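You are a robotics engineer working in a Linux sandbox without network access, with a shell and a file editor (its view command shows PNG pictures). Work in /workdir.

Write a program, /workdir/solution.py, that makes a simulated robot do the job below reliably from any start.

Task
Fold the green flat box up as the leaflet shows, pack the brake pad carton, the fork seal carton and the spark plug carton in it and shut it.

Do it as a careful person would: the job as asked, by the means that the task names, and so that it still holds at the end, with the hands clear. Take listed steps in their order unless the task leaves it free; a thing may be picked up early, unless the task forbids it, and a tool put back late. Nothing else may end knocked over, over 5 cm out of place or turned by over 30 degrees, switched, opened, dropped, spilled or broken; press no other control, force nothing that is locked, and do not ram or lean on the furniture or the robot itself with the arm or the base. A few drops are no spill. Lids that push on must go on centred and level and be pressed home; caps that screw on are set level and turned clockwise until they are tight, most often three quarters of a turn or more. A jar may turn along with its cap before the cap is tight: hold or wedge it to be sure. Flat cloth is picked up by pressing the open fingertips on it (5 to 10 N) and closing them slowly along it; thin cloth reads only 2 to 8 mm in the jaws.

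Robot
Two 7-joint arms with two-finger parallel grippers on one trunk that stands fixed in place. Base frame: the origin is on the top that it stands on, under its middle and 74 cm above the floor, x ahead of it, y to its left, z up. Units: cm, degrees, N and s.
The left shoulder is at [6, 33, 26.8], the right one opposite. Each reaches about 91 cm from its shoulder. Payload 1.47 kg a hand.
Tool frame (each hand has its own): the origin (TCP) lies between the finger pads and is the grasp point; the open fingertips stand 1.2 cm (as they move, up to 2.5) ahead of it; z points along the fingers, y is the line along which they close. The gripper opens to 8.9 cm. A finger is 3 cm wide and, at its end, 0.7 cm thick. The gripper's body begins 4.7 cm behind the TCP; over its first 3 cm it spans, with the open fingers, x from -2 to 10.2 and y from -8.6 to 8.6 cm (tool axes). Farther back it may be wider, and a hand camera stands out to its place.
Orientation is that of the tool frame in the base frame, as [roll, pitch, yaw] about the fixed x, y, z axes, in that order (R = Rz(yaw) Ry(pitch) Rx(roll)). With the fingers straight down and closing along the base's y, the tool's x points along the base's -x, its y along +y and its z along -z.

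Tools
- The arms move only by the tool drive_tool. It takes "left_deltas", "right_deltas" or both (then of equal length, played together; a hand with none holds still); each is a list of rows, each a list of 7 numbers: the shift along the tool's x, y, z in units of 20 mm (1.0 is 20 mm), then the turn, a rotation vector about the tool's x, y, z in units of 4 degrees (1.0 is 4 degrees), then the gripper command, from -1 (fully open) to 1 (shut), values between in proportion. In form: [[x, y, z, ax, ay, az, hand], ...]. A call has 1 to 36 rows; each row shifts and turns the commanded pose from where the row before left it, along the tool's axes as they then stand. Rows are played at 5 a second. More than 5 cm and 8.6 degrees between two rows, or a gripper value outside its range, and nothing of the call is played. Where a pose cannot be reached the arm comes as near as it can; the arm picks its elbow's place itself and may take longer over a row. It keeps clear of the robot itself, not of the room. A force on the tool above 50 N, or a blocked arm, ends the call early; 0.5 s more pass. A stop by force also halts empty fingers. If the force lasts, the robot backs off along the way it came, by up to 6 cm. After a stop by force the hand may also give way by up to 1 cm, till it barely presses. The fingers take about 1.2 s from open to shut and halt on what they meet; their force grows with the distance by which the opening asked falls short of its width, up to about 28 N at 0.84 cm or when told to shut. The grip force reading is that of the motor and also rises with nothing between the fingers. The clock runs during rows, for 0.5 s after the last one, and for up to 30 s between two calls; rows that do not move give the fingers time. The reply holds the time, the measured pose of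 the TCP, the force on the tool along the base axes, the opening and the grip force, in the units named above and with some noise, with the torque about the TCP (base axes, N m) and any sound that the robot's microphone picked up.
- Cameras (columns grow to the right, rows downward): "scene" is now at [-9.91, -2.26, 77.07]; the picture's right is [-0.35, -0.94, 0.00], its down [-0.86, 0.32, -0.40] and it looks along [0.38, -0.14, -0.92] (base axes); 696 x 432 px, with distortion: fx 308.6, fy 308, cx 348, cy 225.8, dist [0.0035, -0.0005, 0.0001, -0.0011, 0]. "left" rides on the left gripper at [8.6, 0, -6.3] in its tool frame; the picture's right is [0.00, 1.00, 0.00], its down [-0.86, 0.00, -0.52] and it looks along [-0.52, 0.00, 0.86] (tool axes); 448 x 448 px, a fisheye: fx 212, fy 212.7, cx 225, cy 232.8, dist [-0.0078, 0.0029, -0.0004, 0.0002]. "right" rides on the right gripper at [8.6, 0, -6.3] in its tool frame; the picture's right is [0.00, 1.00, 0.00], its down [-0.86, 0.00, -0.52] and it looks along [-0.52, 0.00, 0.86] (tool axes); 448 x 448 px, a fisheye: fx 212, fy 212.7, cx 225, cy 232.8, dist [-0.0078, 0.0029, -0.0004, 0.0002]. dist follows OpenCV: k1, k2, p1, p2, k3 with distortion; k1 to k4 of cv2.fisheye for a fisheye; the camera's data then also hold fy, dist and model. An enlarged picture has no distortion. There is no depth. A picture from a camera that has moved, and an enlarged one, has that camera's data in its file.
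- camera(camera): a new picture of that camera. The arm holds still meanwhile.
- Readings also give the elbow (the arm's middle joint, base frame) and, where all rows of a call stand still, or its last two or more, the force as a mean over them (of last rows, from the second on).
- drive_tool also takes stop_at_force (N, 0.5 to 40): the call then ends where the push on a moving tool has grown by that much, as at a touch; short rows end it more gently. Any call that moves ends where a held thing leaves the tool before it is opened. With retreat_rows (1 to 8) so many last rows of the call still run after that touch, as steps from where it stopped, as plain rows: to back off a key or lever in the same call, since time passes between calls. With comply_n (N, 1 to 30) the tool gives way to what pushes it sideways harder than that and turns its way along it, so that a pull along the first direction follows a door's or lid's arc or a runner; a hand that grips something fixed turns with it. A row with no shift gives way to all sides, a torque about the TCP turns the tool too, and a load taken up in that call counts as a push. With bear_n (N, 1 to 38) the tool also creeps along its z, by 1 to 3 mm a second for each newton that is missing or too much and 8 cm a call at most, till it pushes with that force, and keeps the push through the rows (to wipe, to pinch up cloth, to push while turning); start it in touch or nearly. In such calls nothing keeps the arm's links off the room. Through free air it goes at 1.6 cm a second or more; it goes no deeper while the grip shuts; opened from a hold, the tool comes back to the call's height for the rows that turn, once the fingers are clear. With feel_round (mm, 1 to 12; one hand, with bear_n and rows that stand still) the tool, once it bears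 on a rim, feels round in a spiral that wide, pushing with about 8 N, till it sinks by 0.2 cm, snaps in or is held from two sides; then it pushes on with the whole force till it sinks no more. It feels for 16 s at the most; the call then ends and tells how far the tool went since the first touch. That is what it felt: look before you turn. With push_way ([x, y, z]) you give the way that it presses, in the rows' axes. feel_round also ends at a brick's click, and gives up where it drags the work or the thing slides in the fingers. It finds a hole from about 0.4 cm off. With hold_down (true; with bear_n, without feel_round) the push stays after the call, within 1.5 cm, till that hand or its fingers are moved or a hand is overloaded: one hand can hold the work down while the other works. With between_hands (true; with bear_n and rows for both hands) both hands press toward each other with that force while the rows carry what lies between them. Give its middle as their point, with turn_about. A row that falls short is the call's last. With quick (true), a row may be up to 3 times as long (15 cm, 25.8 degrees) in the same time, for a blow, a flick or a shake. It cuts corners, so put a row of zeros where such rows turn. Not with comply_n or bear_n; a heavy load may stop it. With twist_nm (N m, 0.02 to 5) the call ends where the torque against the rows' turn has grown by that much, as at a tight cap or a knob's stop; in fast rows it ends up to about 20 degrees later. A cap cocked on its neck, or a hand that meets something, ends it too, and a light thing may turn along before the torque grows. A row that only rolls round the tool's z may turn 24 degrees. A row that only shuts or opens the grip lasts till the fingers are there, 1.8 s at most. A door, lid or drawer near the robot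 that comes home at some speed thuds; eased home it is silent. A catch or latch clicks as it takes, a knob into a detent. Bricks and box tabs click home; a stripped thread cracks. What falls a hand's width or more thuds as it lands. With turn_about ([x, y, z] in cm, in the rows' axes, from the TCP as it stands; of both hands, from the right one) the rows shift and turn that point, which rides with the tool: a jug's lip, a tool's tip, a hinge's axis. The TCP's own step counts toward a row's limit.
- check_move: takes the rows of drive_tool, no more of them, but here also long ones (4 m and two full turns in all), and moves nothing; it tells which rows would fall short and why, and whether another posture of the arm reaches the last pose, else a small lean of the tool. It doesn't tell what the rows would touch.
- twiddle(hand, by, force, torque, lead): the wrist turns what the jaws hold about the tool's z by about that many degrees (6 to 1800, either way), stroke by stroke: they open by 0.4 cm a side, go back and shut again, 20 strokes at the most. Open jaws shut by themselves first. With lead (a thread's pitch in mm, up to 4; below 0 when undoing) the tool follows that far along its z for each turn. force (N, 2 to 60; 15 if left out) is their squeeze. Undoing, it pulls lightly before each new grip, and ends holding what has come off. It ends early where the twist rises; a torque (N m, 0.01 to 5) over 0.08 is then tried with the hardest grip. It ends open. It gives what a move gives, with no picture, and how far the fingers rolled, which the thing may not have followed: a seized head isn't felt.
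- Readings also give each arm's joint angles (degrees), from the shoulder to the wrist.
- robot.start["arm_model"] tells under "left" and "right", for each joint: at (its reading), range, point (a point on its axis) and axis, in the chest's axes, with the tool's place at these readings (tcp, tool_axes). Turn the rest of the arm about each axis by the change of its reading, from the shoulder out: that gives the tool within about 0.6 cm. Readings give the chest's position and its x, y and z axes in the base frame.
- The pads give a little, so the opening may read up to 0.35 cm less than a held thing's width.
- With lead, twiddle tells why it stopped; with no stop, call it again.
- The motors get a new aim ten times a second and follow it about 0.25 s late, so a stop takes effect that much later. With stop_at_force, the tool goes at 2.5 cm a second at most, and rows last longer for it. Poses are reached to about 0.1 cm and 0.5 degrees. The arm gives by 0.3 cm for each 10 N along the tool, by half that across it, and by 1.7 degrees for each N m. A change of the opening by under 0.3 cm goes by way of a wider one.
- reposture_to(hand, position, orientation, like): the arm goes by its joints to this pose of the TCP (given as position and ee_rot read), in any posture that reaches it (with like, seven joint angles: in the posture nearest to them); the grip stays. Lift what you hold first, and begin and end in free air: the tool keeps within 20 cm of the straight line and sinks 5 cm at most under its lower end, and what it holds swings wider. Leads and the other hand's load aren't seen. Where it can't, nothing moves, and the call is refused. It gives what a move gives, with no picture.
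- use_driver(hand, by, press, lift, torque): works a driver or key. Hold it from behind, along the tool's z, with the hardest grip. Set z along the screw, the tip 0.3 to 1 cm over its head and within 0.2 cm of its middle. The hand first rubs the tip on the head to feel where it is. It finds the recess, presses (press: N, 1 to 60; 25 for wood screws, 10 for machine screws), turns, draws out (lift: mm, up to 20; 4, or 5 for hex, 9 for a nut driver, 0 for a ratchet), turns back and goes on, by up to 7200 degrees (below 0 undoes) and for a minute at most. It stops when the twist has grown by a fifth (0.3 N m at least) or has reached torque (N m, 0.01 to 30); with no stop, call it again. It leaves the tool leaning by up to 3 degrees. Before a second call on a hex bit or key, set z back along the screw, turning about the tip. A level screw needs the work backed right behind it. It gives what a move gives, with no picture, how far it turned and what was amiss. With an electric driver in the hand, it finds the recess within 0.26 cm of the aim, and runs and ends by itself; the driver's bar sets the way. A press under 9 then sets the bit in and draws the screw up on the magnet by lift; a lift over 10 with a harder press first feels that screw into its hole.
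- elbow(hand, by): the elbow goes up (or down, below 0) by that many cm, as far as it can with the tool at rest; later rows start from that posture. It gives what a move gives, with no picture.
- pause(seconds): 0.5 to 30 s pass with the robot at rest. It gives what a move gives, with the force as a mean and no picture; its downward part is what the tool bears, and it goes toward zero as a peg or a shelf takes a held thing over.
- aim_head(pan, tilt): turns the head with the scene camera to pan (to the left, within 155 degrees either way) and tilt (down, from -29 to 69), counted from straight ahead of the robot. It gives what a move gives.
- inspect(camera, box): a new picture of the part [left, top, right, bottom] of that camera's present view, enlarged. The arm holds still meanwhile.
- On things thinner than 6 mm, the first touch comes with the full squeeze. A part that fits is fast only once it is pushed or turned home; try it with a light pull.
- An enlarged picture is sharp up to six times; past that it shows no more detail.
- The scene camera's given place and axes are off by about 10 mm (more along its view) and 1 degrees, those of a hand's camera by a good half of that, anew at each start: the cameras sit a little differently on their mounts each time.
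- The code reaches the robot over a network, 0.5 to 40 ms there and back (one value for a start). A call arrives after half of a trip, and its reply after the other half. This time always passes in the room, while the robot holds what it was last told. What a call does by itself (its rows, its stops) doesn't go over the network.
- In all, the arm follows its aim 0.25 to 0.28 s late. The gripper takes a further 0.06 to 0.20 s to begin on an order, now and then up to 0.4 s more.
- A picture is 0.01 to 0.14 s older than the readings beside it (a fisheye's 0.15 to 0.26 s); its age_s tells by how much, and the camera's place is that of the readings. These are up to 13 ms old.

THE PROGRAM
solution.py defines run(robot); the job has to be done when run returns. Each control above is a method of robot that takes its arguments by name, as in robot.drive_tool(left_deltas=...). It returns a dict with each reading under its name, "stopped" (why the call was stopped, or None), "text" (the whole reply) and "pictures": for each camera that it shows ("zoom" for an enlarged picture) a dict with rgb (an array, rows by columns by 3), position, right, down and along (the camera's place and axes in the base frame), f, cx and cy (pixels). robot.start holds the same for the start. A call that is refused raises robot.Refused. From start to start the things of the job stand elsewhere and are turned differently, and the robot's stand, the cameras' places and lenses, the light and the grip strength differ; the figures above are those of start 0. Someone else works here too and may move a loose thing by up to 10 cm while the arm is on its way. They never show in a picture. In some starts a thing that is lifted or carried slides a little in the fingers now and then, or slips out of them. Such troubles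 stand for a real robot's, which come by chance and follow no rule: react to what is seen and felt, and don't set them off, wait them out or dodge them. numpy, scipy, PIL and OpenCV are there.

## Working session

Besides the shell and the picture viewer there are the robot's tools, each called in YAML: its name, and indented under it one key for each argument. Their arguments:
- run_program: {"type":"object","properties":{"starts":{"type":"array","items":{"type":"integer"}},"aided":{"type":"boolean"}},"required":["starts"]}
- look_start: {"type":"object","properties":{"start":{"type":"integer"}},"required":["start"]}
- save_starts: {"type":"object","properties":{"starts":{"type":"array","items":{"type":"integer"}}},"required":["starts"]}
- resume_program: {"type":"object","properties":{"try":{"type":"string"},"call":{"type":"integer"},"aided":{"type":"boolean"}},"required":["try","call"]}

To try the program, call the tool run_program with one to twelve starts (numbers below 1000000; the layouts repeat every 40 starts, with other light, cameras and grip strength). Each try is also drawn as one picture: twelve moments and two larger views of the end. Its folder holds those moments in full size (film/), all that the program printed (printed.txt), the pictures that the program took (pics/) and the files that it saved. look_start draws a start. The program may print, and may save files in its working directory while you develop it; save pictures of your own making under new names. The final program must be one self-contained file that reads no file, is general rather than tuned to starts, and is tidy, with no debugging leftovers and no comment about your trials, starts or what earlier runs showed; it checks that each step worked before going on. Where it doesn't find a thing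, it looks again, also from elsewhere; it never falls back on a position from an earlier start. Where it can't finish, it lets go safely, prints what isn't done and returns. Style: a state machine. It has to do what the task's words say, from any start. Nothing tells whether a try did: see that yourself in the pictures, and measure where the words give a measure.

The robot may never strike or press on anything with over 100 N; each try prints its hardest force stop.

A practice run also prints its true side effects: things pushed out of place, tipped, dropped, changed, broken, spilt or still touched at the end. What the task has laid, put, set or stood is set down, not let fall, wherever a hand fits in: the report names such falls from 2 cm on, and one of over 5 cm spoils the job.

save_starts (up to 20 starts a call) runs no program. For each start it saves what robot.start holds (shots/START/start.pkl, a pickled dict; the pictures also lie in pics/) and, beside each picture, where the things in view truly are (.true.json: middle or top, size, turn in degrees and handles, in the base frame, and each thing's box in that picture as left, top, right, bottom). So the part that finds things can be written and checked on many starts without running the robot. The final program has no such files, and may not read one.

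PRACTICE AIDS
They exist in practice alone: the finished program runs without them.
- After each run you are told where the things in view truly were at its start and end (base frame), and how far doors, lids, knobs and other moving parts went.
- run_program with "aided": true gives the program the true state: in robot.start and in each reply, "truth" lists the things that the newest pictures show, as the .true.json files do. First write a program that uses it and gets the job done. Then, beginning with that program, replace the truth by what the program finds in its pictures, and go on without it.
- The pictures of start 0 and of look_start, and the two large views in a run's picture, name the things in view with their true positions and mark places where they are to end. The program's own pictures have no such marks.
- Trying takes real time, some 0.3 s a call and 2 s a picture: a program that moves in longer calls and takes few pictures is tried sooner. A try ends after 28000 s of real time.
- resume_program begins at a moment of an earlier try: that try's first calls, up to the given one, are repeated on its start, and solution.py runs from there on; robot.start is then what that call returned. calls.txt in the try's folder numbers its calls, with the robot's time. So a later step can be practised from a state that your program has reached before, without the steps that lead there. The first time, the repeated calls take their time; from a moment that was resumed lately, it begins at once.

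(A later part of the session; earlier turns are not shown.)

```bash
cd /workdir; cat src/c_body.py
```

```text
# ---------------------------------------------------------------- moving the robot

CLEAR = 9.      # fingertips travel this high, above the walls of the box


class Body:
    """The robot, with the poses that its hands were last told and the room that it moves in."""

    def __init__(self, robot):
        self.robot, self.reading, self.room, self.clicks = robot, dict(robot.start), None, 0
        self.level = 5.5        # how high the box stands
        self.shyness = 2.       # the arms pass each other with this much more room than other things
        self.arms = {hand: Arm(robot.start, hand) for hand in HANDS}
        self.aim = {hand: self.pose(hand) for hand in HANDS}
        self.width = {hand: self.opening(hand) if self.opening(hand) > 0.7 else 0. for hand in HANDS}

    def call(self, tool, **arguments):
        reply = getattr(self.robot, tool)(**arguments)
        self.reading.update(reply)
        self.clicks += str(reply.get('heard')).count('click')
        return reply

    def pose(self, hand):
        return (np.array(self.reading[hand + '_position'], float),
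                Rotation.from_euler('xyz', self.reading[hand + '_ee_rot'], degrees=True).as_matrix())

    def force(self, hand):
        return np.array(self.reading[hand + '_force'], float)

    def opening(self, hand):
        return self.reading[hand + '_gripper_width']

    def joints(self, hand):
        return np.array(self.reading[hand + '_joint angles'], float)

    def course(self, hand, poses, step):
        """Poses (position, rotation, opening) cut into rows' lengths; None leaves a part as it is."""
        course = [(*self.aim[hand], self.width[hand])]
        for pose in poses:
            position, rotation, width = course[-1]
            goal, facing, opening = (old if new is None else new for old, new in zip(course[-1], pose))
            twist = Rotation.from_matrix(rotation.T @ facing).as_rotvec(degrees=True)
            count = int(np.ceil(max(norm(goal - position) / step, norm(twist) / 6, abs(opening - width) / 1.5, 0.5)))
            jumps = max(1, int(abs(opening - width) / 0.32))    # the gripper cannot make smaller changes directly
            course += [(position + share * (goal - position),
                        rotation @ Rotation.from_rotvec(share * twist, degrees=True).as_matrix(),
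                        width + np.ceil(share * jumps) / jumps * (opening - width)) for share in np.arange(1, count + 1) / count]
        return course[1:]

    def rows(self, hand, course):
        """The rows of drive_tool for a course."""
        rows = []
        for goal, facing, width in course:
            position, rotation = self.aim[hand]
            twist = Rotation.from_matrix(rotation.T @ facing).as_rotvec(degrees=True)
            rows.append(np.r_[(goal - position) @ rotation / 2, twist / 4, np.clip(1 - 2 * width / OPEN, -1, 1)].tolist())
            self.aim[hand], self.width[hand] = (goal, facing), width
        return rows

    def move(self, hand, poses, step=3., carrying=False, **options):
        """Drive a hand through poses.

        Card that slides off a finger counts as a lost load with the robot, so unless the hand is
        carrying something, both hands take up their course again after such a stop."""
        course, other = self.course(hand, poses, step), OTHER[hand]
        while course:
            reply = self.call('drive_tool', **{hand + '_deltas': self.rows(hand, course[:36])}, **options)
            if not reply['stopped']:
                course = course[36:]
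                continue
            held = self.aim[other]
            self.aim = {each: self.pose(each) for each in HANDS}
            row = re.search(r'row (\d+).*held thing left', reply['stopped'])
            if carrying or options or not row:
                raise Trouble(reply['stopped'])
            self.move(other, [(*held, None)])
            course = self.course(hand, course[min(int(row[1]), len(course) - 1):], 4)

    def shift(self, hand, by, step=3., **options):
        self.move(hand, [(self.aim[hand][0] + by, None, None)], step, **options)

    def touch(self, hand, by, force):
        """Shift a hand slowly, but only until it meets something; tells if it did."""
        try:
            self.shift(hand, by, 0.25, stop_at_force=force)
        except Trouble:
            return True
        return False

    def lag(self, hand):
        """What has to be added to a position for the hand to get there."""
        return self.aim[hand][0] - self.pose(hand)[0]

    def press(self, hand, pushes, limit=2.):
        """Advance in small steps until the hand pushes along each way with its force; tells if it does."""
        ways, forces = (np.array(part, float) for part in zip(*pushes))
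        start, stiffness = self.aim[hand][0], np.full(len(ways), 30.)
        now = -ways @ self.force(hand)
        for _ in range(10):
            if (np.abs(forces - now) < np.maximum(1.8, 0.15 * forces)).all():
                return True
            steps = np.clip((forces - now) / stiffness, -0.6, np.where(now > 3, 0.6, 0.3))
            if (ways @ (self.aim[hand][0] - start) > limit).any():
                return False
            self.shift(hand, steps @ ways, 0.35)
            before, now = now, -ways @ self.force(hand)
            learnt = (before > 3) & (np.abs(steps) > 0.1)
            stiffness[learnt] = np.clip((now - before)[learnt] / steps[learnt], 15, 120)
        return False

    def rise(self, hand, more=0., **options):
        """Lift a hand straight up until its fingertips are clear of the box, or higher by so much."""
        short = self.level + more + 6 - self.aim[hand][0][2]
        if short > 0.5:
            self.shift(hand, short * UP, **options)

    def balls(self, hand, postures):
        return self.arms[hand].balls(postures, self.width[hand])

    def refuges(self, hand):
        """Postures that are drawn back towards the arm's foot, in that part of the room where the arm is."""
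        arm, now = self.arms[hand], self.joints(hand)
        postures = np.array([[[way, back, 0, elbow, 0, wrist, now[6]]
                              for back, elbow, wrist in ((-25, 95, 110), (-35, 125, 90), (-50, 155, 75))]
                             for way in np.arange(-60, 136, 15) * arm.sense * np.sign(arm.foot[1])])
        parts = ndimage.label(self.room.clearance(self.balls(hand, postures)) > 3)[0]
        nearest = np.where(parts > 0, np.abs(postures[..., 0] - now[0]), np.inf).argmin()
        return postures[parts == parts.flat[nearest]]

    def aside(self, hand, others):
        """The refuges of an arm, first those that are near it and clear of these postures of the other arm."""
        refuges = self.refuges(hand)
        gap = gap_between(self.balls(hand, refuges)[:, None], self.balls(OTHER[hand], others)).min(1)
        return refuges[np.argsort(np.abs(refuges - self.joints(hand)).max(1) / 30 - np.minimum(gap, 12))]

    def free(self, hand, postures, other):
        """The room that an arm has in postures, with the other arm in its posture."""
        balls = self.balls(hand, postures)
        return np.min([self.room.clearance(balls, self.level), balls[:, :2, 2].min(1) - self.level - 1.5,
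                       gap_between(balls, self.balls(OTHER[hand], other)) - self.shyness], 0)

    def route(self, hand, start, goal, other):
        """Postures that lead to the goal past the room and the other arm, or None."""
        arm, ends = self.arms[hand], np.array([start, goal])
        if gap_between(self.balls(hand, goal), self.balls(OTHER[hand], other)) < 1.2:
            return None
        position, rotation = arm.frames(ends)[:2]
        vias = [arm.solve(position + share * (arm.foot - position) * [1, 1, 0] + UP * np.maximum(0, height - position[:, 2:]),
                          rotation, ends)[0] for share in (0, 0.15, 0.35) for height in (self.level + 8, 28, 42)]
        vias += [np.c_[np.repeat(self.refuges(hand)[:, :6], 2, 0), np.tile(ends[:, 6], len(self.refuges(hand)))]]
        vias = np.clip(np.concatenate(vias), arm.low + 3, arm.high - 3)
        nodes = np.r_[ends, vias[self.free(hand, vias, other) > 1.5]]
        need = np.minimum(self.free(hand, nodes, other) - 0.7, 1.5)
        spans = np.abs((nodes[:, None] - nodes) * [1, 1.5, 1, 1, 0.5, 0.5, 0.4])
        lengths, checked = spans.max(-1) + 0.2 * spans.sum(-1) + 20, set()
        for _ in range(400):
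            before, way = dijkstra(lengths, indices=0, return_predecessors=True)[1], [1]
            if before[1] < 0:
                break
            while way[0]:
                way.insert(0, before[way[0]])
            edges = set(zip(way, way[1:])) - checked
            if not edges:
                return list(nodes[way[1:]])
            for a, b in edges:
                checked |= {(a, b), (b, a)}
                free = self.free(hand, np.linspace(nodes[a], nodes[b], int(lengths[a, b] / 4)), other)
                tight = (np.maximum(3.5 - free, 0) ** 2).sum()
                lengths[a, b] = lengths[b, a] = (lengths[a, b] + tight) * (free.min() >= min(need[a], need[b]))
        return None

    def itineraries(self, goals):
        """Orders in which the arms might go to their goals: at once, or with one or both stepping aside first."""
        for order in itertools.permutations(goals.items()):
            yield order
        for both, rank, hand in itertools.product((False, True), (0, 2, 6), goals):
            other = OTHER[hand]
            way = np.linspace(self.joints(hand), goals[hand], 6)
            first = [(hand, self.aside(hand, self.joints(other)[None])[0])] * both
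            yield (first + [(other, self.aside(other, way)[rank])]
                   + [(each, goals[each]) for each in (hand, other) if each in goals])

    def swing(self, hand, goal, halvings=2):
        """Go straight to a posture by the joints, in halves where the robot refuses the whole."""
        start = self.joints(hand)
        if np.abs(goal - start).max() < 1:
            return
        position, rotation = self.arms[hand].frames(goal)[:2]
        try:
            reply = self.call('reposture_to', hand=hand, position=position.tolist(), like=goal.tolist(),
                              orientation=Rotation.from_matrix(rotation).as_euler('xyz', degrees=True).tolist())
        except self.robot.Refused as refusal:
            if not halvings:
                self.shyness = min(self.shyness + 1.5, 6.5)
                raise Trouble(f'the {hand} arm may not move: {refusal}')
            self.swing(hand, (start + goal) / 2, halvings - 1)
            self.swing(hand, goal, halvings - 1)
            return
        self.aim[hand] = position, rotation
        if reply['stopped']:
            self.aim = {each: self.pose(each) for each in HANDS}
            raise Trouble(f"the {hand} arm was stopped on its way: {reply['stopped']}")

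    def travel(self, goals):
        """Bring one arm or both to postures."""
        for hand in HANDS:
            self.rise(hand)
        for stops in self.itineraries(goals):
            at, legs = {hand: self.joints(hand) for hand in HANDS}, []
            for hand, goal in stops:
                route = self.route(hand, at[hand], goal, at[OTHER[hand]])
                if route is None:
                    break
                at[hand] = goal
                legs += [(hand, posture) for posture in route]
            else:
                for hand, posture in legs:
                    self.swing(hand, posture)
                return
        raise Trouble('the arms find no free way')

    def enter(self, hand, postures):
        """Bring an arm to the first of some postures, and the other one out of the way of them all."""
        other, goals = OTHER[hand], {hand: postures[0]}
        if gap_between(self.balls(hand, postures), self.balls(other, self.joints(other))).min() < 6:
            goals[other] = self.aside(other, postures)[0]
        self.travel(goals)
```

```bash
cd /workdir; cat src/e_steps.py
```

```text
# ---------------------------------------------------------------- the steps of the leaflet

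CARD = 0.3
STIFFNESS = 14.     # of an arm across its tool, in N/cm
NOTCH = 0.7     # a step on the back of each finger lies this far behind its tip
SIDE_X, WALL_Y, EAR_Y, LID_Y, WING_X, FLAP_Y, WALL = 9.65, 8.16, 7.81, 12.94, 9.2, 28.24, 4.8


def along(corners, spacing=3.):
    """Points along a line through corners."""
    corners = np.array(corners, float)
    return np.concatenate([np.linspace(a, b, int(norm(b - a) / spacing) + 1, endpoint=False)
                           for a, b in zip(corners, corners[1:])] + [corners[-1:]])


def mirrored(half, z):
    """Points round an outline, of which the right half is given."""
    return along([(x, y, z) for x, y in half + [(-x, y) for x, y in half[::-1]] + half[:1]])


LID_OUTLINE = [(13.2, 18.3), (13.2, 26.2), (8.5, 28.2), (7.5, 32.2)]
FLAT = mirrored([(9.3, -18.4), (14.4, -13), (14.4, 13)] + LID_OUTLINE, 1)
SIDES_UP = mirrored([(9.3, -18.4), (11, -13.7), (11, 13)] + LID_OUTLINE, 1)
FRONT_UP = mirrored([(10, -8.5), (10, 13)] + LID_OUTLINE, 1)
WINGS_UP = mirrored([(10, -8.5), (10, 28.5)], 1)
RIM = mirrored([(SIDE_X, -7.5), (SIDE_X, EAR_Y)], WALL)


def fingers_at(tip, rotation, width=0.):
    """The pose that puts the middle between the fingertips at a point."""
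    return tip - rotation[..., 2] * finger_length(width), rotation, width


class Step:
    """One hand presses the card on the table at `hold`, leaning towards `away`; the other works."""
    name, hold, away, weight, brace, grounded = '', None, 0., 15., 0., ()
    variants = (90, -90)

    def keys(self, variant):
        """The poses, in the box frame, that the working hand has to reach; the first is clear of the box."""
        raise NotImplementedError

    def pairs(self, variant):
        """Further poses of the working hand, each with the pose that the holding hand has then."""
        return []

    def holding(self, places, foot):
        """Attitudes for the holding hand: leaning away from the work, or towards its own arm."""
        away = places[:, 2] + self.away
        inward = wrap(azimuth(foot - to_base(places, self.hold)) - away)
        return [attitude(away + np.clip(inward, -swing, swing), lean, camera) for swing, lean, camera in
                ((45, 28, 180), (90, 45, 180), (0, 22, 90), (0, 22, -90), (75, 28, 90), (75, 28, -90))]

    def perform(self, job):
        raise NotImplementedError


class Fold(Step):
    """Fold a panel that lies flat: prise its edge off the table, then push it over its crease."""
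    lean, bulk, grip, brace = 18., TIP, 11., 5.
    prising = 0, 8, 16, 25, 34, 43      # far enough for the crease to take a set

    def __init__(self, name, crease, out, length, angle, hold):
        self.name, self.crease, self.out, self.length, self.angle = name, vec(*crease, 0), out, length, angle
        self.hold, self.away = vec(*hold, CARD), out + 180
        self.grounded = [self.crease + heading(out) * (length + 1.5)]

    def pose(self, variant, x, z, lean, width=0.):
        """Fingers with their innermost tip edge x out from the crease and z above the table."""
        out = heading(self.out)
        tip = self.crease + x * out + z * UP + (self.bulk + width / 2) * (out * cos(lean) - UP * sin(lean))
        return fingers_at(tip, attitude(self.out, lean, variant), width)

    def corner(self, job):
        """Where (x, z) the innermost tip edge of the working hand is."""
        tip = job.tip() - self.crease
        lean = np.degrees(np.arccos(-job.body.pose(job.stance.worker)[1][2, 2].clip(-1, 1)))
        return vec(tip @ heading(self.out) - self.bulk * cos(lean), tip[2] + self.bulk * sin(lean))

    @staticmethod
    def arc(angle, radius):
        """Where a point of the panel's outer face is (x, z) at a fold angle."""
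        return vec(radius * cos(angle) + CARD / 2 * sin(angle), CARD / 2 * (1 - cos(angle)) + radius * sin(angle))

    def edge(self, angle):
        """Where the panel's edge is (x, z) while it is prised up."""
        return self.arc(angle, self.length)

    def notched(self, edge):
        """Where the tip is (x, z) when the panel's edge sits firmly in the notch on the finger's back."""
        return np.maximum(edge * (1 - 0.4 / norm(edge)) - NOTCH * vec(sin(self.lean), cos(self.lean)), [-99, 0.45])

    def path(self):
        under = [self.notched(self.edge(angle)) for angle in (28, 40, 55)]
        return under + [self.arc(angle, self.length - 1) for angle in np.linspace(70, self.angle, 7)]

    def keys(self, variant):
        path = self.path()
        return [self.pose(variant, self.length + 1.2, CLEAR, 0), self.pose(variant, self.length + 1.2, 0, 0),
                self.pose(variant, self.length + 1.2, 0.5, self.lean),
                self.pose(variant, *max(path, key=lambda point: point[1]), self.lean),
                self.pose(variant, *path[-1], self.lean)]

    def bite(self, job):
        """Wedge a corner of the shut fingers against the panel's edge and lift it by friction; tells if it slipped."""
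        body, hand = job.body, job.stance.worker
        inward = -heading(self.out + job.place[2])
        position, rotation, _ = self.pose(job.stance.variant, self.length + 1.2, 0, 0)
        rotation = turn(heading(self.out + 90), -2) @ turn(heading(self.out), -2) @ turn(UP, 3) @ rotation
        job.approach([(position + 0.6 * UP, rotation, 0.)])
        job.work([(position - 0.1 * UP, rotation, 0.)], 0.15)
        body.press(hand, [(-UP, 3)])
        body.shift(hand, 1.2 * inward, 0.4)
        body.press(hand, [(-UP, 3), (inward, self.grip)], 1.8)
        job.log('edge')
        if -body.force(hand) @ inward < 5:      # the edge stands off the table already
            return False
        for last, angle in zip(self.prising, self.prising[1:]):
            x, z = self.edge(angle) - self.edge(last)
            more = np.clip((self.grip + body.force(hand) @ inward) / STIFFNESS, -0.2, 0.4)
            body.shift(hand, z * UP + (more + 0.1 - x) * inward, 0.3)
            if -body.force(hand) @ inward < 1.5:
                job.log(f'lost {angle}')
                return last < 25
        job.log('prised')
        return False

    def ease_off(self, job):
        """Let the panel sink back gently."""
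        x, z = self.corner(job)
        job.work([self.pose(job.stance.variant, self.length + out, height, 0) for out, height in
                  ((0, max(0.4, z / 2.5)), (1.2, 0.6))] if x > self.length - 1 else
                 [self.pose(job.stance.variant, self.length + 1.2, max(z, 0.6), 0)], 0.4)

    def resisted(self, job, angle):
        """Whether the panel pushes back on the fingers, as it does when they hold it at that angle."""
        job.body.call('pause', seconds=1)
        force = np.array(job.body.reading[job.stance.worker + '_mean force'])
        job.log(f'felt {angle} {force @ (heading(self.out + job.place[2]) * sin(angle) - UP * cos(angle)):.1f}')
        return force @ (heading(self.out + job.place[2]) * sin(angle) - UP * cos(angle)) > 1.5

    def prise(self, job):
        """Leave the panel's edge standing off the table; tells if that seemed to work."""
        slipped = self.bite(job)
        self.ease_off(job)
        return not slipped

    def sweep(self, job):
        """Get the fingers under the panel and take it along its path."""
        variant, path = job.stance.variant, self.path()
        job.approach([self.pose(variant, self.length + 1.2, 0.9, self.lean)])
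        job.log('set')
        job.work([self.pose(variant, self.length + x, z, self.lean) for x, z in ((0.7, 0.3), (-0.4, 0.4))], 0.3)
        job.work([self.pose(variant, *point, self.lean) for point in path[:3]], 0.7)
        job.work([self.pose(variant, *point, self.lean) for point in path[3:]])

    def lift(self, job):
        variant = job.stance.variant
        job.work([self.pose(variant, self.length + 1.2, CLEAR, 0)], 3)
        for _ in range(4):
            if not self.prise(job):
                continue
            self.sweep(job)
            if self.resisted(job, self.angle):
                return
            job.work([self.pose(variant, *self.path()[-1] + [0.5, 2], self.lean), self.pose(variant, 2, CLEAR + 2, self.lean),
                      self.pose(variant, self.length + 2, CLEAR + 2, 0)], 3)
        raise Trouble(f'the {self.name} did not come off the table')

    def perform(self, job):
        variant = job.stance.variant
        self.lift(job)
        x, z = np.clip(self.path()[-1] - self.corner(job), -0.5, 0.5)
        job.body.shift(job.stance.worker, x * heading(self.out + job.place[2]) + z * UP, 0.3)
        job.body.call('pause', seconds=5)
        job.log('held')
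        back = [self.arc(angle, self.length - 0.5) for angle in np.linspace(self.angle - 15, self.angle / 2 - 3, 5)]
        job.work([self.pose(variant, *point, self.lean) for point in back + [vec(back[-1][0] + 1.4, CLEAR)]], 2)
        job.log('left')


class Ear(Step):
    """Sweep an ear of a raised side round its upright crease."""
    variants, angle, weight = (0, 90, 180, -90), 150, 10.

    def __init__(self, name, side, end):
        self.name, self.mirror = name, vec(side, end, 0)
        self.hold, self.away = vec(-2 * side, -2 * end, CARD), azimuth(-self.mirror)

    def pose(self, variant, angle, z=1.5):
        """Shut fingers against the ear's outer face at a fold angle."""
        rotation = attitude(variant)
        outward, behind = vec(-sin(angle), cos(angle), 0) * self.mirror, vec(cos(angle), sin(angle), 0) * self.mirror
        bulk = np.abs(behind @ rotation[:, :2]) @ [1.5, 1.3] + CARD / 2
        return fingers_at(vec(SIDE_X + 0.3, EAR_Y, 0) * self.mirror + 3.3 * outward + bulk * behind + z * UP, rotation)

    def keys(self, variant):
        return [self.pose(variant, -52, CLEAR), self.pose(variant, -52), self.pose(variant, self.angle)]

    def perform(self, job):
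        variant = job.stance.variant
        job.approach(self.keys(variant)[:2])
        job.work([self.pose(variant, angle) for angle in np.linspace(-30, self.angle, 12)], 1.8)
        job.body.call('pause', seconds=4)
        job.log('held')
        job.work([self.pose(variant, angle) for angle in np.linspace(self.angle - 20, 65, 4)]
                 + [self.pose(variant, 65, CLEAR)], 3)
        job.log('left')


class Front(Fold):
    """Raise the front wall, roll its inner half over the ears and pinch the tabs into their slots."""
    grip, weight, prising, spatula = 10., 18., (0, 6, 14, 23, 33, 43, 48), True

    def __init__(self):
        super().__init__('front wall', (0, -WALL_Y), -90., 10.05, 160, (0, 3))

    def edge(self, angle):
        return self.arc(min(angle, 4 + angle / 10), WALL) + self.arc(angle, self.length - WALL)

    def path(self):
        if self.spatula:
            return [self.arc(angle, 7) for angle in (40, 55, 72, 88, 102)] + [vec(-2.7, 6.9), vec(-3.5, 6)]
        curling = [self.notched(self.edge(angle)) for angle in (20, 32, 44, 56)]
        raising = [self.notched(self.arc(angle, 8.9)) for angle in (45, 58)] + [self.arc(angle, 8) for angle in (72, 86, 100)]
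        return curling + raising + [vec(-2.7, 7.8), vec(-3.5, 7), vec(-3.5, 6)]

    def prise(self, job):
        """A second bite is needed before a finger fits well under the edge."""
        if not Fold.prise(self, job):
            return False
        job.log('first')
        return Fold.prise(self, job)

    def scooping(self, variant):
        """The outer finger's pad lifts the inner wall, and with it the front wall."""
        return ([self.astride(variant, x, z, 7, 34) for x, z in ((11.3, 0.65), (9, 0.65), (8.3, 0.9), (7.6, 1.9), (6.6, 2.9))]
                + [self.astride(variant, *self.arc(angle, 7.1), 4, 34) for angle in (36, 50, 64, 78, 90)])

    def sweep(self, job):
        if not self.spatula:
            return Fold.sweep(self, job)
        variant, scooping = job.stance.variant, self.scooping(job.stance.variant)
        job.approach([self.pose(variant, self.length + 2, 7, 0), self.astride(variant, 11.3, 5, 7, 34), self.astride(variant, 11.3, 1.2, 7, 34)])
        job.log('set')
        for pose in scooping:
            job.work([pose], 0.6)
            job.log('scoop')
        job.work([self.astride(variant, x, z, 4, 34) for x, z in ((3, 7), (6.5, 6.5), (9.5, 8.5))], 2)
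        job.approach([self.pose(variant, x, z, self.lean) for x, z in ((10, 11), (9, 4.5))])
        job.log('again')
        job.work([self.pose(variant, *point, self.lean) for point in self.path()])

    def astride(self, variant, x, z, width, lean=38):
        """Open fingers with the tip of the outer pad at (x, z)."""
        return self.pose(variant, x - (width + TIP) * cos(lean), z + (width + TIP) * sin(lean), lean, width)

    def rolling(self, variant):
        """The outer finger keeps the front wall upright while the inner one turns the inner wall down."""
        return [self.astride(variant, -0.05, z, width, lean) for z, width, lean in
                ((4.1, 3.7, 38), (3.4, 3.7, 28), (3.3, 3.35, 18), (3.2, 3., 8), (2.9, 2.55, 0), (2, 2.55, 0), (1.1, 2.55, 0))]

    def keys(self, variant):
        return super().keys(variant) + self.scooping(variant)[::9] + [
            self.pose(variant, -4.3, 3, 2), self.astride(variant, 0, 4.3, 8.5), self.rolling(variant)[-1]]

    def curl(self, job):
        """Give all three creases a set, so that the open fingers can span the wall."""
        variant = job.stance.variant
        self.lift(job)
        job.begun.add(self)
        for x, z, lean in ((-3.4, 5.2, 18), (-3.3, 4.4, 14), (-4.5, 3.7, 8), (-4.3, 3.0, 2), (-4.1, 2.4, 0)):
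            job.work([self.pose(variant, x, z, lean)], 0.6)
            if job.body.force(job.stance.worker)[2] > 20:
                break
        job.log('shut')
        job.work([self.pose(variant, x, z, 14) for x, z in ((-3.8, 4.5), (-3, 7.5), (-1, 10), (1, 11.5))], 1.5)
        job.log('released')

    def roll(self, job):
        """Pinch the inner wall against the front wall and drag it down; tells if it got there."""
        body, hand, variant = job.body, job.stance.worker, job.stance.variant
        job.approach([self.astride(variant, 8, 9.5, 8.5), self.astride(variant, 3.8, 2.2, 8.5)], 2)
        job.work([self.astride(variant, -0.05, 4.3, 8.5)], 1)
        job.log('up')
        for pose in self.rolling(variant):
            job.work([pose], 1.5)
            job.log('roll')
            if body.opening(hand) > pose[2] + 1.2:
                return False
        job.work([self.astride(variant, 0.1, 1.1, 1.3, 0)])
        for width in job.squeezes:
            job.work([self.pose(variant, -0.35 - TIP - width / 2, 1.1, 0, width)])
            body.call('pause', seconds=1)
            job.log('pinched')
            if body.opening(hand) < 1.1:
                break
        else:
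            return False
        body.press(hand, [(-UP, job.drag)], 0.8)
        job.log('dragged')
        return True

    def perform(self, job):
        body, hand, variant = job.body, job.stance.worker, job.stance.variant
        if self not in job.begun:
            self.curl(job)
        for _ in range(4):
            clicks, rolled = body.clicks, self.roll(job)
            body.move(hand, [(None, None, min(OPEN, max(3., body.opening(hand) + 1.5)))])
            body.rise(hand, 2)
            job.log(f'left {rolled} {body.clicks - clicks}')
            if not rolled:
                continue
            job.approach([self.pose(variant, -0.4 - TIP, z, 0) for z in (CLEAR + 1, 5.8)])
            job.work([self.pose(variant, -0.4 - TIP, 5.1, 0)], 0.2)
            firm = body.press(hand, [(-UP, 10)], 0.8) and body.press(hand, [(-UP, 24)])
            job.log(f'top {firm} {body.clicks - clicks}')
            body.rise(hand, 2)
            if firm and body.clicks > clicks:
                return
        raise Trouble('the tabs of the front wall did not click')


class Pack(Step):
    """Lay the cartons on the box's floor."""
    name = 'cartons'

    def keys(self, variant):
        return [fingers_at(vec(x, 0, z), attitude(variant), 7) for x, z in ((0, CLEAR + 3), (-5, 1), (5, 1))]


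class Lid(Fold):
    """Crease the back wall by a wing, push it up with the lid, and bring the lid down while the other hand tucks its flap in."""
    variants = (1, -1)      # the wing that is used
    lean, bulk, brace = 15., 1.5, 0.

    def __init__(self):
        super().__init__('lid', (0, WALL_Y), 90., FLAP_Y - WALL_Y + CARD / 2, 110, (2.7, -2.6))
        self.hold[2] += 2.2

    def pose(self, variant, x, z, lean, width=0.):
        return super().pose(0, x, z, lean, width)

    def holding(self, places, foot):
        return [attitude(places[:, 2] - 90, 20)]

    @staticmethod
    def by_wing(side, wall, lid, width, short=0.):
        """Fingers astride a wing, with the back wall and the lid at fold angles, drawn back by so much."""
        tip, rotation = vec(side * WING_X, 20.5, 1.5), attitude(90, 20)
        for y, angle in ((LID_Y, lid), (WALL_Y, wall)):
            hinge, fold = vec(0, y, CARD / 2), turn([1, 0, 0], angle)
            tip, rotation = hinge + fold @ (tip - hinge), fold @ rotation
        return fingers_at(tip - short * rotation[:, 2], rotation, width)

    @staticmethod
    def in_front(y, z, lean=0.):
        """The holding hand before the box, with the edge of its tips that is next to the lid at (y, z)."""
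        return fingers_at(vec(0, y - 1.5 * cos(lean), z - 1.5 * sin(lean)), attitude(-90, lean))

    def over(self, angle, radius):
        """Fingers on the lid, once the back wall stands; the lid is shut at 180 degrees."""
        x, z = vec(0, WALL) + self.arc(angle, radius)
        heel = 3 * max(0, sin(self.lean) - cos(self.lean) * sin(angle))     # on a level lid, the tips' other edge touches first
        return self.pose(0, x, z + heel, self.lean)

    def path(self):
        below = 2.8 * vec(sin(self.lean), cos(self.lean))
        return [self.edge(angle) - below for angle in np.linspace(12, 72, 7)] + [self.arc(84, 17.6)]

    def keys(self, variant):
        return [self.by_wing(variant, 0, 0, 3, CLEAR), self.by_wing(variant, 0, 0, 0), self.by_wing(variant, 60, -18, 0),
                self.pose(variant, self.length + 2.5, 1.5, self.lean)]

    def pairs(self, variant):
        return [(self.over(110, 12), self.in_front(-7.1, 5.5, 20)), (self.over(172, 8), self.in_front(-7, 5.3, 8)),
                (self.over(180, 11), self.in_front(-11, 6.4, 8))]

    def crease_wall(self, job):
        """Lift the lid by a wing until the back wall's crease has a set."""
        side = job.stance.variant
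        job.approach([self.by_wing(side, 0, 0, 3.2, short) for short in (CLEAR, 3.5)])
        job.work([self.by_wing(side, 0, 0, width) for width in (3.2, 0)], 1.5)
        job.watch('pinched')
        job.work([self.by_wing(side, wall, lid, 0) for wall, lid in ((15, 0), (30, -3), (45, -10), (60, -18))])
        job.body.call('pause', seconds=2)
        job.log('wall')
        job.work([self.by_wing(side, wall, lid, 0) for wall, lid in ((48, -8), (36, -2))])
        job.work([self.by_wing(side, 36, -2, 3.2, short) for short in (0, CLEAR)], 2)
        job.log('let go')

    def stand_on_wall(self, job, poses):
        """Bring the holding hand down on the top of the front wall."""
        body, holder = job.body, OTHER[job.stance.worker]
        lag = body.lag(holder)
        body.move(holder, [(position + lag, *rest) for position, *rest in (placed(job.place, pose) for pose in poses)], 0.6)
        body.shift(holder, -0.6 * UP, 0.15)
        body.press(holder, [(-UP, 14)], 1.)
        job.log('on wall', holder)

    def step_back(self, job, poses):
        holder = OTHER[job.stance.worker]
        job.body.shift(holder, 0.8 * UP)
        job.body.move(holder, [placed(job.place, pose) for pose in poses])

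    def perform(self, job):
        body, hand = job.body, job.stance.worker
        self.crease_wall(job)
        body.shift(OTHER[hand], 4 * UP)
        self.step_back(job, [self.in_front(-7.1, 7.5, 20)])
        self.stand_on_wall(job, [self.in_front(-7.1, 5.85, 20)])
        job.work([self.pose(0, self.length + 2.5, z, self.lean) for z in (19, 1.5)], 3)
        job.work([self.pose(0, *point, self.lean) for point in self.path()], 1.5)
        job.log('raised')
        job.work([self.over(angle, radius) for angle, radius in ((96, 12.8), (110, 12), (122, 9.5), (135, 7))], 1.2)
        job.log('135')
        self.step_back(job, [self.in_front(-10.4, 6.6, 20), self.in_front(-10.4, 6.4)])
        job.work([self.over(angle, radius) for angle, radius in ((147, 5.2), (157, 4.2))], 0.6)
        job.watch('157')
        self.stand_on_wall(job, [self.in_front(-9, 6.3), self.in_front(-6.85, 5.65, 8)])
        job.watch('tucked')
        for angle, radius in ((159, 6), (162, 7), (165, 7.5), (168, 8), (171, 8), (173, 8)):
            job.work([self.over(angle, radius)], 0.5)
            job.log(f'{angle}')
            if body.force(hand)[2] > 16:
                break
        job.watch('entered')
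        self.step_back(job, [self.in_front(-11, 6.4, 8)])
        job.log('alone')
        for radius in (9.5, 11):
            job.work([self.over(177, radius)], 0.5)
        body.press(hand, [(-UP, 12)], 1.2)
        job.log('pressed')
        body.call('pause', seconds=3)
        body.shift(hand, UP, 0.3)
        job.log('up 1')
        body.shift(hand, 3 * UP, 0.6)
        job.watch('up 4')
        job.let_go()
        body.call('pause', seconds=20)
        job.watch('later')


STAGES = [  # the card's outline before each stage, and the stage's steps, whose order is free
    (FLAT, [Fold('left side', (-SIDE_X, 0), 180., WALL, 152, (2, 0)), Fold('right side', (SIDE_X, 0), 0., WALL, 152, (-2, 0))]),
    (SIDES_UP, [Ear('left front ear', -1, -1), Ear('right front ear', 1, -1),
                Ear('left back ear', -1, 1), Ear('right back ear', 1, 1)]),
    (SIDES_UP, [Front()]),
    (FRONT_UP, [Fold('left lid wing', (-WING_X, 22.2), 180., 4., 163, (2, 21)),
                Fold('right lid wing', (WING_X, 22.2), 0., 4., 163, (-2, 21)),
                Fold('lid flap', (0, FLAP_Y), 90., 3.96, 106, (0, 18))]),
    (WINGS_UP, [Pack()]),
    (WINGS_UP, [Lid()])]



def outline_before(step):
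    return next(outline for outline, steps in STAGES if step in steps)
```

```bash
cd /workdir; cat src/f_plan.py
```

```text
# ---------------------------------------------------------------- choosing places and postures

AMPLE = 4.      # more room than this is no better
NO_ROOM = -9.


def placed(places, pose):
    """A pose of the box frame in the base frame, for one place of the box or many."""
    position, rotation, width = pose
    return to_base(places, position), turn(UP, np.asarray(places)[..., 2]) @ rotation, width


def reach(body, hand, poses, swivel=0.):
    """The room that an arm leaves along poses, and its postures and balls there."""
    postures, slack = body.arms[hand].follow(poses, swivel)
    widths = np.reshape([pose[2] for pose in poses], (-1,) + (1,) * (postures.ndim - 2))
    balls = body.arms[hand].balls(postures, widths)
    return np.minimum(slack, body.room.clearance(balls).min(0)), postures, balls


@dataclass
class Stance:
    """How the arms stand for a step, and the room that this leaves."""
    room: float = NO_ROOM
    worker: str = None
    variant: float = None
    posture: np.ndarray = None
    hold: np.ndarray = None
    hold_posture: np.ndarray = None


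def stances(body, step, places, swivels=(0.,)):
    """The roomiest stance for a step at each place of the box."""
    best, room = [Stance()] * len(places), np.full(len(places), NO_ROOM)
    spot = None if step.hold is None else to_base(places, step.hold)
    for worker, variant, swivel in itertools.product(HANDS, step.variants, swivels):
        held = len(step.keys(variant))
        keys = [placed(places, pose) for pose in step.keys(variant) + [pair[0] for pair in step.pairs(variant)]]
        far = np.array([norm((position - body.arms[worker].foot)[:, :2]) for position, _, _ in keys])
        near = np.flatnonzero((room < AMPLE) & (far.max(0) < 82) & (far.min(0) > 14))
        if not len(near):
            continue
        free, postures, balls = reach(body, worker, [(key[0][near], key[1][near], key[2]) for key in keys], swivel)
        if spot is None:
            for i, k in zip(near, range(len(near))):
                if free[k] > room[i]:
                    room[i], best[i] = free[k], Stance(free[k], worker, variant, postures[0, k])
            continue
        for rotation in step.holding(places, body.arms[OTHER[worker]].foot):
            ks = np.flatnonzero((free > np.maximum(room[near], -1)) & (room[near] < AMPLE))
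            if not len(ks):
                break
            where = near[ks]
            poses = [fingers_at(spot[where] + UP * height, rotation[where]) for height in (CLEAR, 0)]
            poses += [placed(places[where], pair[1]) for pair in step.pairs(variant)]
            left, holding, hold_balls = reach(body, OTHER[worker], poses, swivel)
            hand = from_base(places[where, None], hold_balls[1, :, 4:len(HAND_BALLS)])
            rim = (distances(hand, RIM) - HAND_BALLS[4:, 3:4]).min((-1, -2))
            mine, its = [0, *range(len(keys))], [0] + [1] * held + list(range(2, len(poses)))
            gap = gap_between(balls[mine][:, ks], hold_balls[its])
            left = np.min([left, free[ks], 2 * rim + 2, gap[0] - 2, gap.min(0) + 1], 0)
            for j in np.flatnonzero(left > room[where]):
                room[where[j]] = left[j]
                best[where[j]] = Stance(left[j], worker, variant, postures[0, ks[j]], rotation[where[j]], holding[0, j])
    return best


def footing(room, outline, places, pressed=()):
    """How well the card lies at places: clear of everything, and on the table where it is pressed."""
    def spread(points):
        return to_base(places[:, None], np.array(points))
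    pressed = [(x, y, 0) for x in (-7, 7) for y in (-6, 12)] + list(pressed)
    return np.min([room.distance(spread(outline)).min(1) + 1.5, room.inside(spread(outline)).min(1) + 14,
                   room.inside(spread(pressed)).min(1)], 0)


class Chart:
    """Places of the box on a grid: how well each step can be done at each, and the ways between them."""
    move_cost = 40.

    def __init__(self, body, yaw):
        self.body = body
        axes = np.arange(9, 70, 3.), np.arange(-69, 70, 3.), yaw + np.arange(-180, 180, 10.)
        self.places = np.stack(np.meshgrid(*axes, indexing='ij'), -1).reshape(-1, 3)
        self.index = np.arange(len(self.places)).reshape([len(axis) for axis in axes])
        self.far = np.array([norm(self.places[:, :2] - arm.foot[:2]) for arm in body.arms.values()])
        self.footings = [footing(body.room, outline, self.places) for outline, _ in STAGES]
        self.costs = {step: self.rate(step, outline, free)
                      for (outline, steps), free in zip(STAGES, self.footings) for step in steps}

    def rate(self, step, outline, free):
        """The cost of doing a step at each place; every other place of the grid is looked at."""
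        fit = np.flatnonzero((free > 1) & (self.far.max(0) < 95) & (np.indices(self.index.shape).sum(0).ravel() % 2 == 0))
        room = np.minimum(step_footing(self.body.room, step, outline, self.places[fit]), AMPLE)
        fit, room = fit[room > 1], room[room > 1]
        room = np.minimum(room, [stance.room for stance in stances(self.body, step, self.places[fit])])
        cost = np.full(len(self.places), np.inf)
        cost[fit] = np.where(room > 0, 8 * (AMPLE - room) ** 2, np.inf)
        return cost

    def links(self, stage, turning):
        """Neighbouring places (from, to) and the cost of sliding the card between them."""
        toll = 1 + 4 * np.maximum(3 - self.footings[stage], 0) ** 2 + np.maximum(self.far.min(0) - 62, 0) ** 2
        index = self.index
        pairs = [(index[1:], index[:-1], 3), (index[:, 1:], index[:, :-1], 3),
                 (index[1:, 1:], index[:-1, :-1], 4.2), (index[1:, :-1], index[:-1, 1:], 4.2)]
        pairs += [(index, np.roll(index, 1, 2), 3)] * turning
        a, b, length = (np.concatenate([np.broadcast_to(pair[i], pair[0].shape).ravel() for pair in pairs]) for i in range(3))
        return np.r_[a, b], np.r_[b, a], np.tile(length * (toll[a] + toll[b]) / 4, 2)

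    def nearest(self, place):
        return np.argmin(norm(self.places[:, :2] - place[:2]) + np.abs(wrap(self.places[:, 2] - place[2])))

    def plan(self, done, place):
        """The steps that remain, each with the places that lead to the one where it is done."""
        count = len(self.places)
        start = np.where(np.arange(count) == self.nearest(place), 0., np.inf)
        states, trail = {frozenset(done): start}, {}
        for stage, (_, steps) in enumerate(STAGES):
            for _ in set(steps) - set(done):
                following = {}
                for state, cost in states.items():
                    a, b, length = self.links(stage, bool(state))
                    seeds = np.flatnonzero(np.isfinite(cost))
                    graph = sparse.csr_matrix((np.r_[length, cost[seeds] + self.move_cost],
                                               (np.r_[a, np.full(len(seeds), count)], np.r_[b, seeds])), (count + 1,) * 2)
                    moved, before = (part[:count] for part in dijkstra(graph, indices=count, return_predecessors=True))
                    for step in (step for step in steps if step not in state):
                        total = np.minimum(cost, moved) + self.costs[step]
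                        trail.setdefault(state | {step}, []).append((total, step, cost <= moved, before))
                        following[state | {step}] = np.minimum(following.get(state | {step}, np.inf), total)
                states = following
        (state, cost), = states.items()
        if not np.isfinite(cost.min()):
            raise Trouble('there is no place on the table where the arms can do all the steps')
        plan, at = [], cost.argmin()
        while state in trail:
            _, step, stayed, before = min(trail[state], key=lambda option: option[0][at])
            way = [at]
            while not stayed[at] and before[way[0]] != count:
                way.insert(0, before[way[0]])
            plan.insert(0, (step, self.places[way]))
            state, at = state - {step}, way[0]
        return plan


def step_footing(room, step, outline, places):
    pressed = list(step.grounded) + ([] if step.hold is None else [step.hold])
    return footing(room, outline, places, pressed)


def stepped(corners):
    """Places, close together, along straight moves between places."""
    way = [corners[0]]
    for corner in corners[1:]:
        change = np.r_[corner[:2] - way[-1][:2], wrap(corner[2] - way[-1][2])]
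        count = int(max(norm(change[:2]) / 1.5, abs(change[2]) / 4)) + 1
        way += list(way[-1] + np.outer(np.arange(1, count + 1) / count, change))
    return np.array(way)


def straightened(room, outline, corners):
    """A way through places that leaves out the corners that it can."""
    kept, i = [corners[0]], 0
    while i < len(corners) - 1:
        for j in range(len(corners) - 1, i, -1):
            least = min(footing(room, outline, np.array(corners[i:j + 1])).min(), 3)
            if footing(room, outline, stepped([corners[i], corners[j]])).min() > least - 0.3:
                break
        kept.append(corners[j])
        i = j
    return stepped(kept)
```

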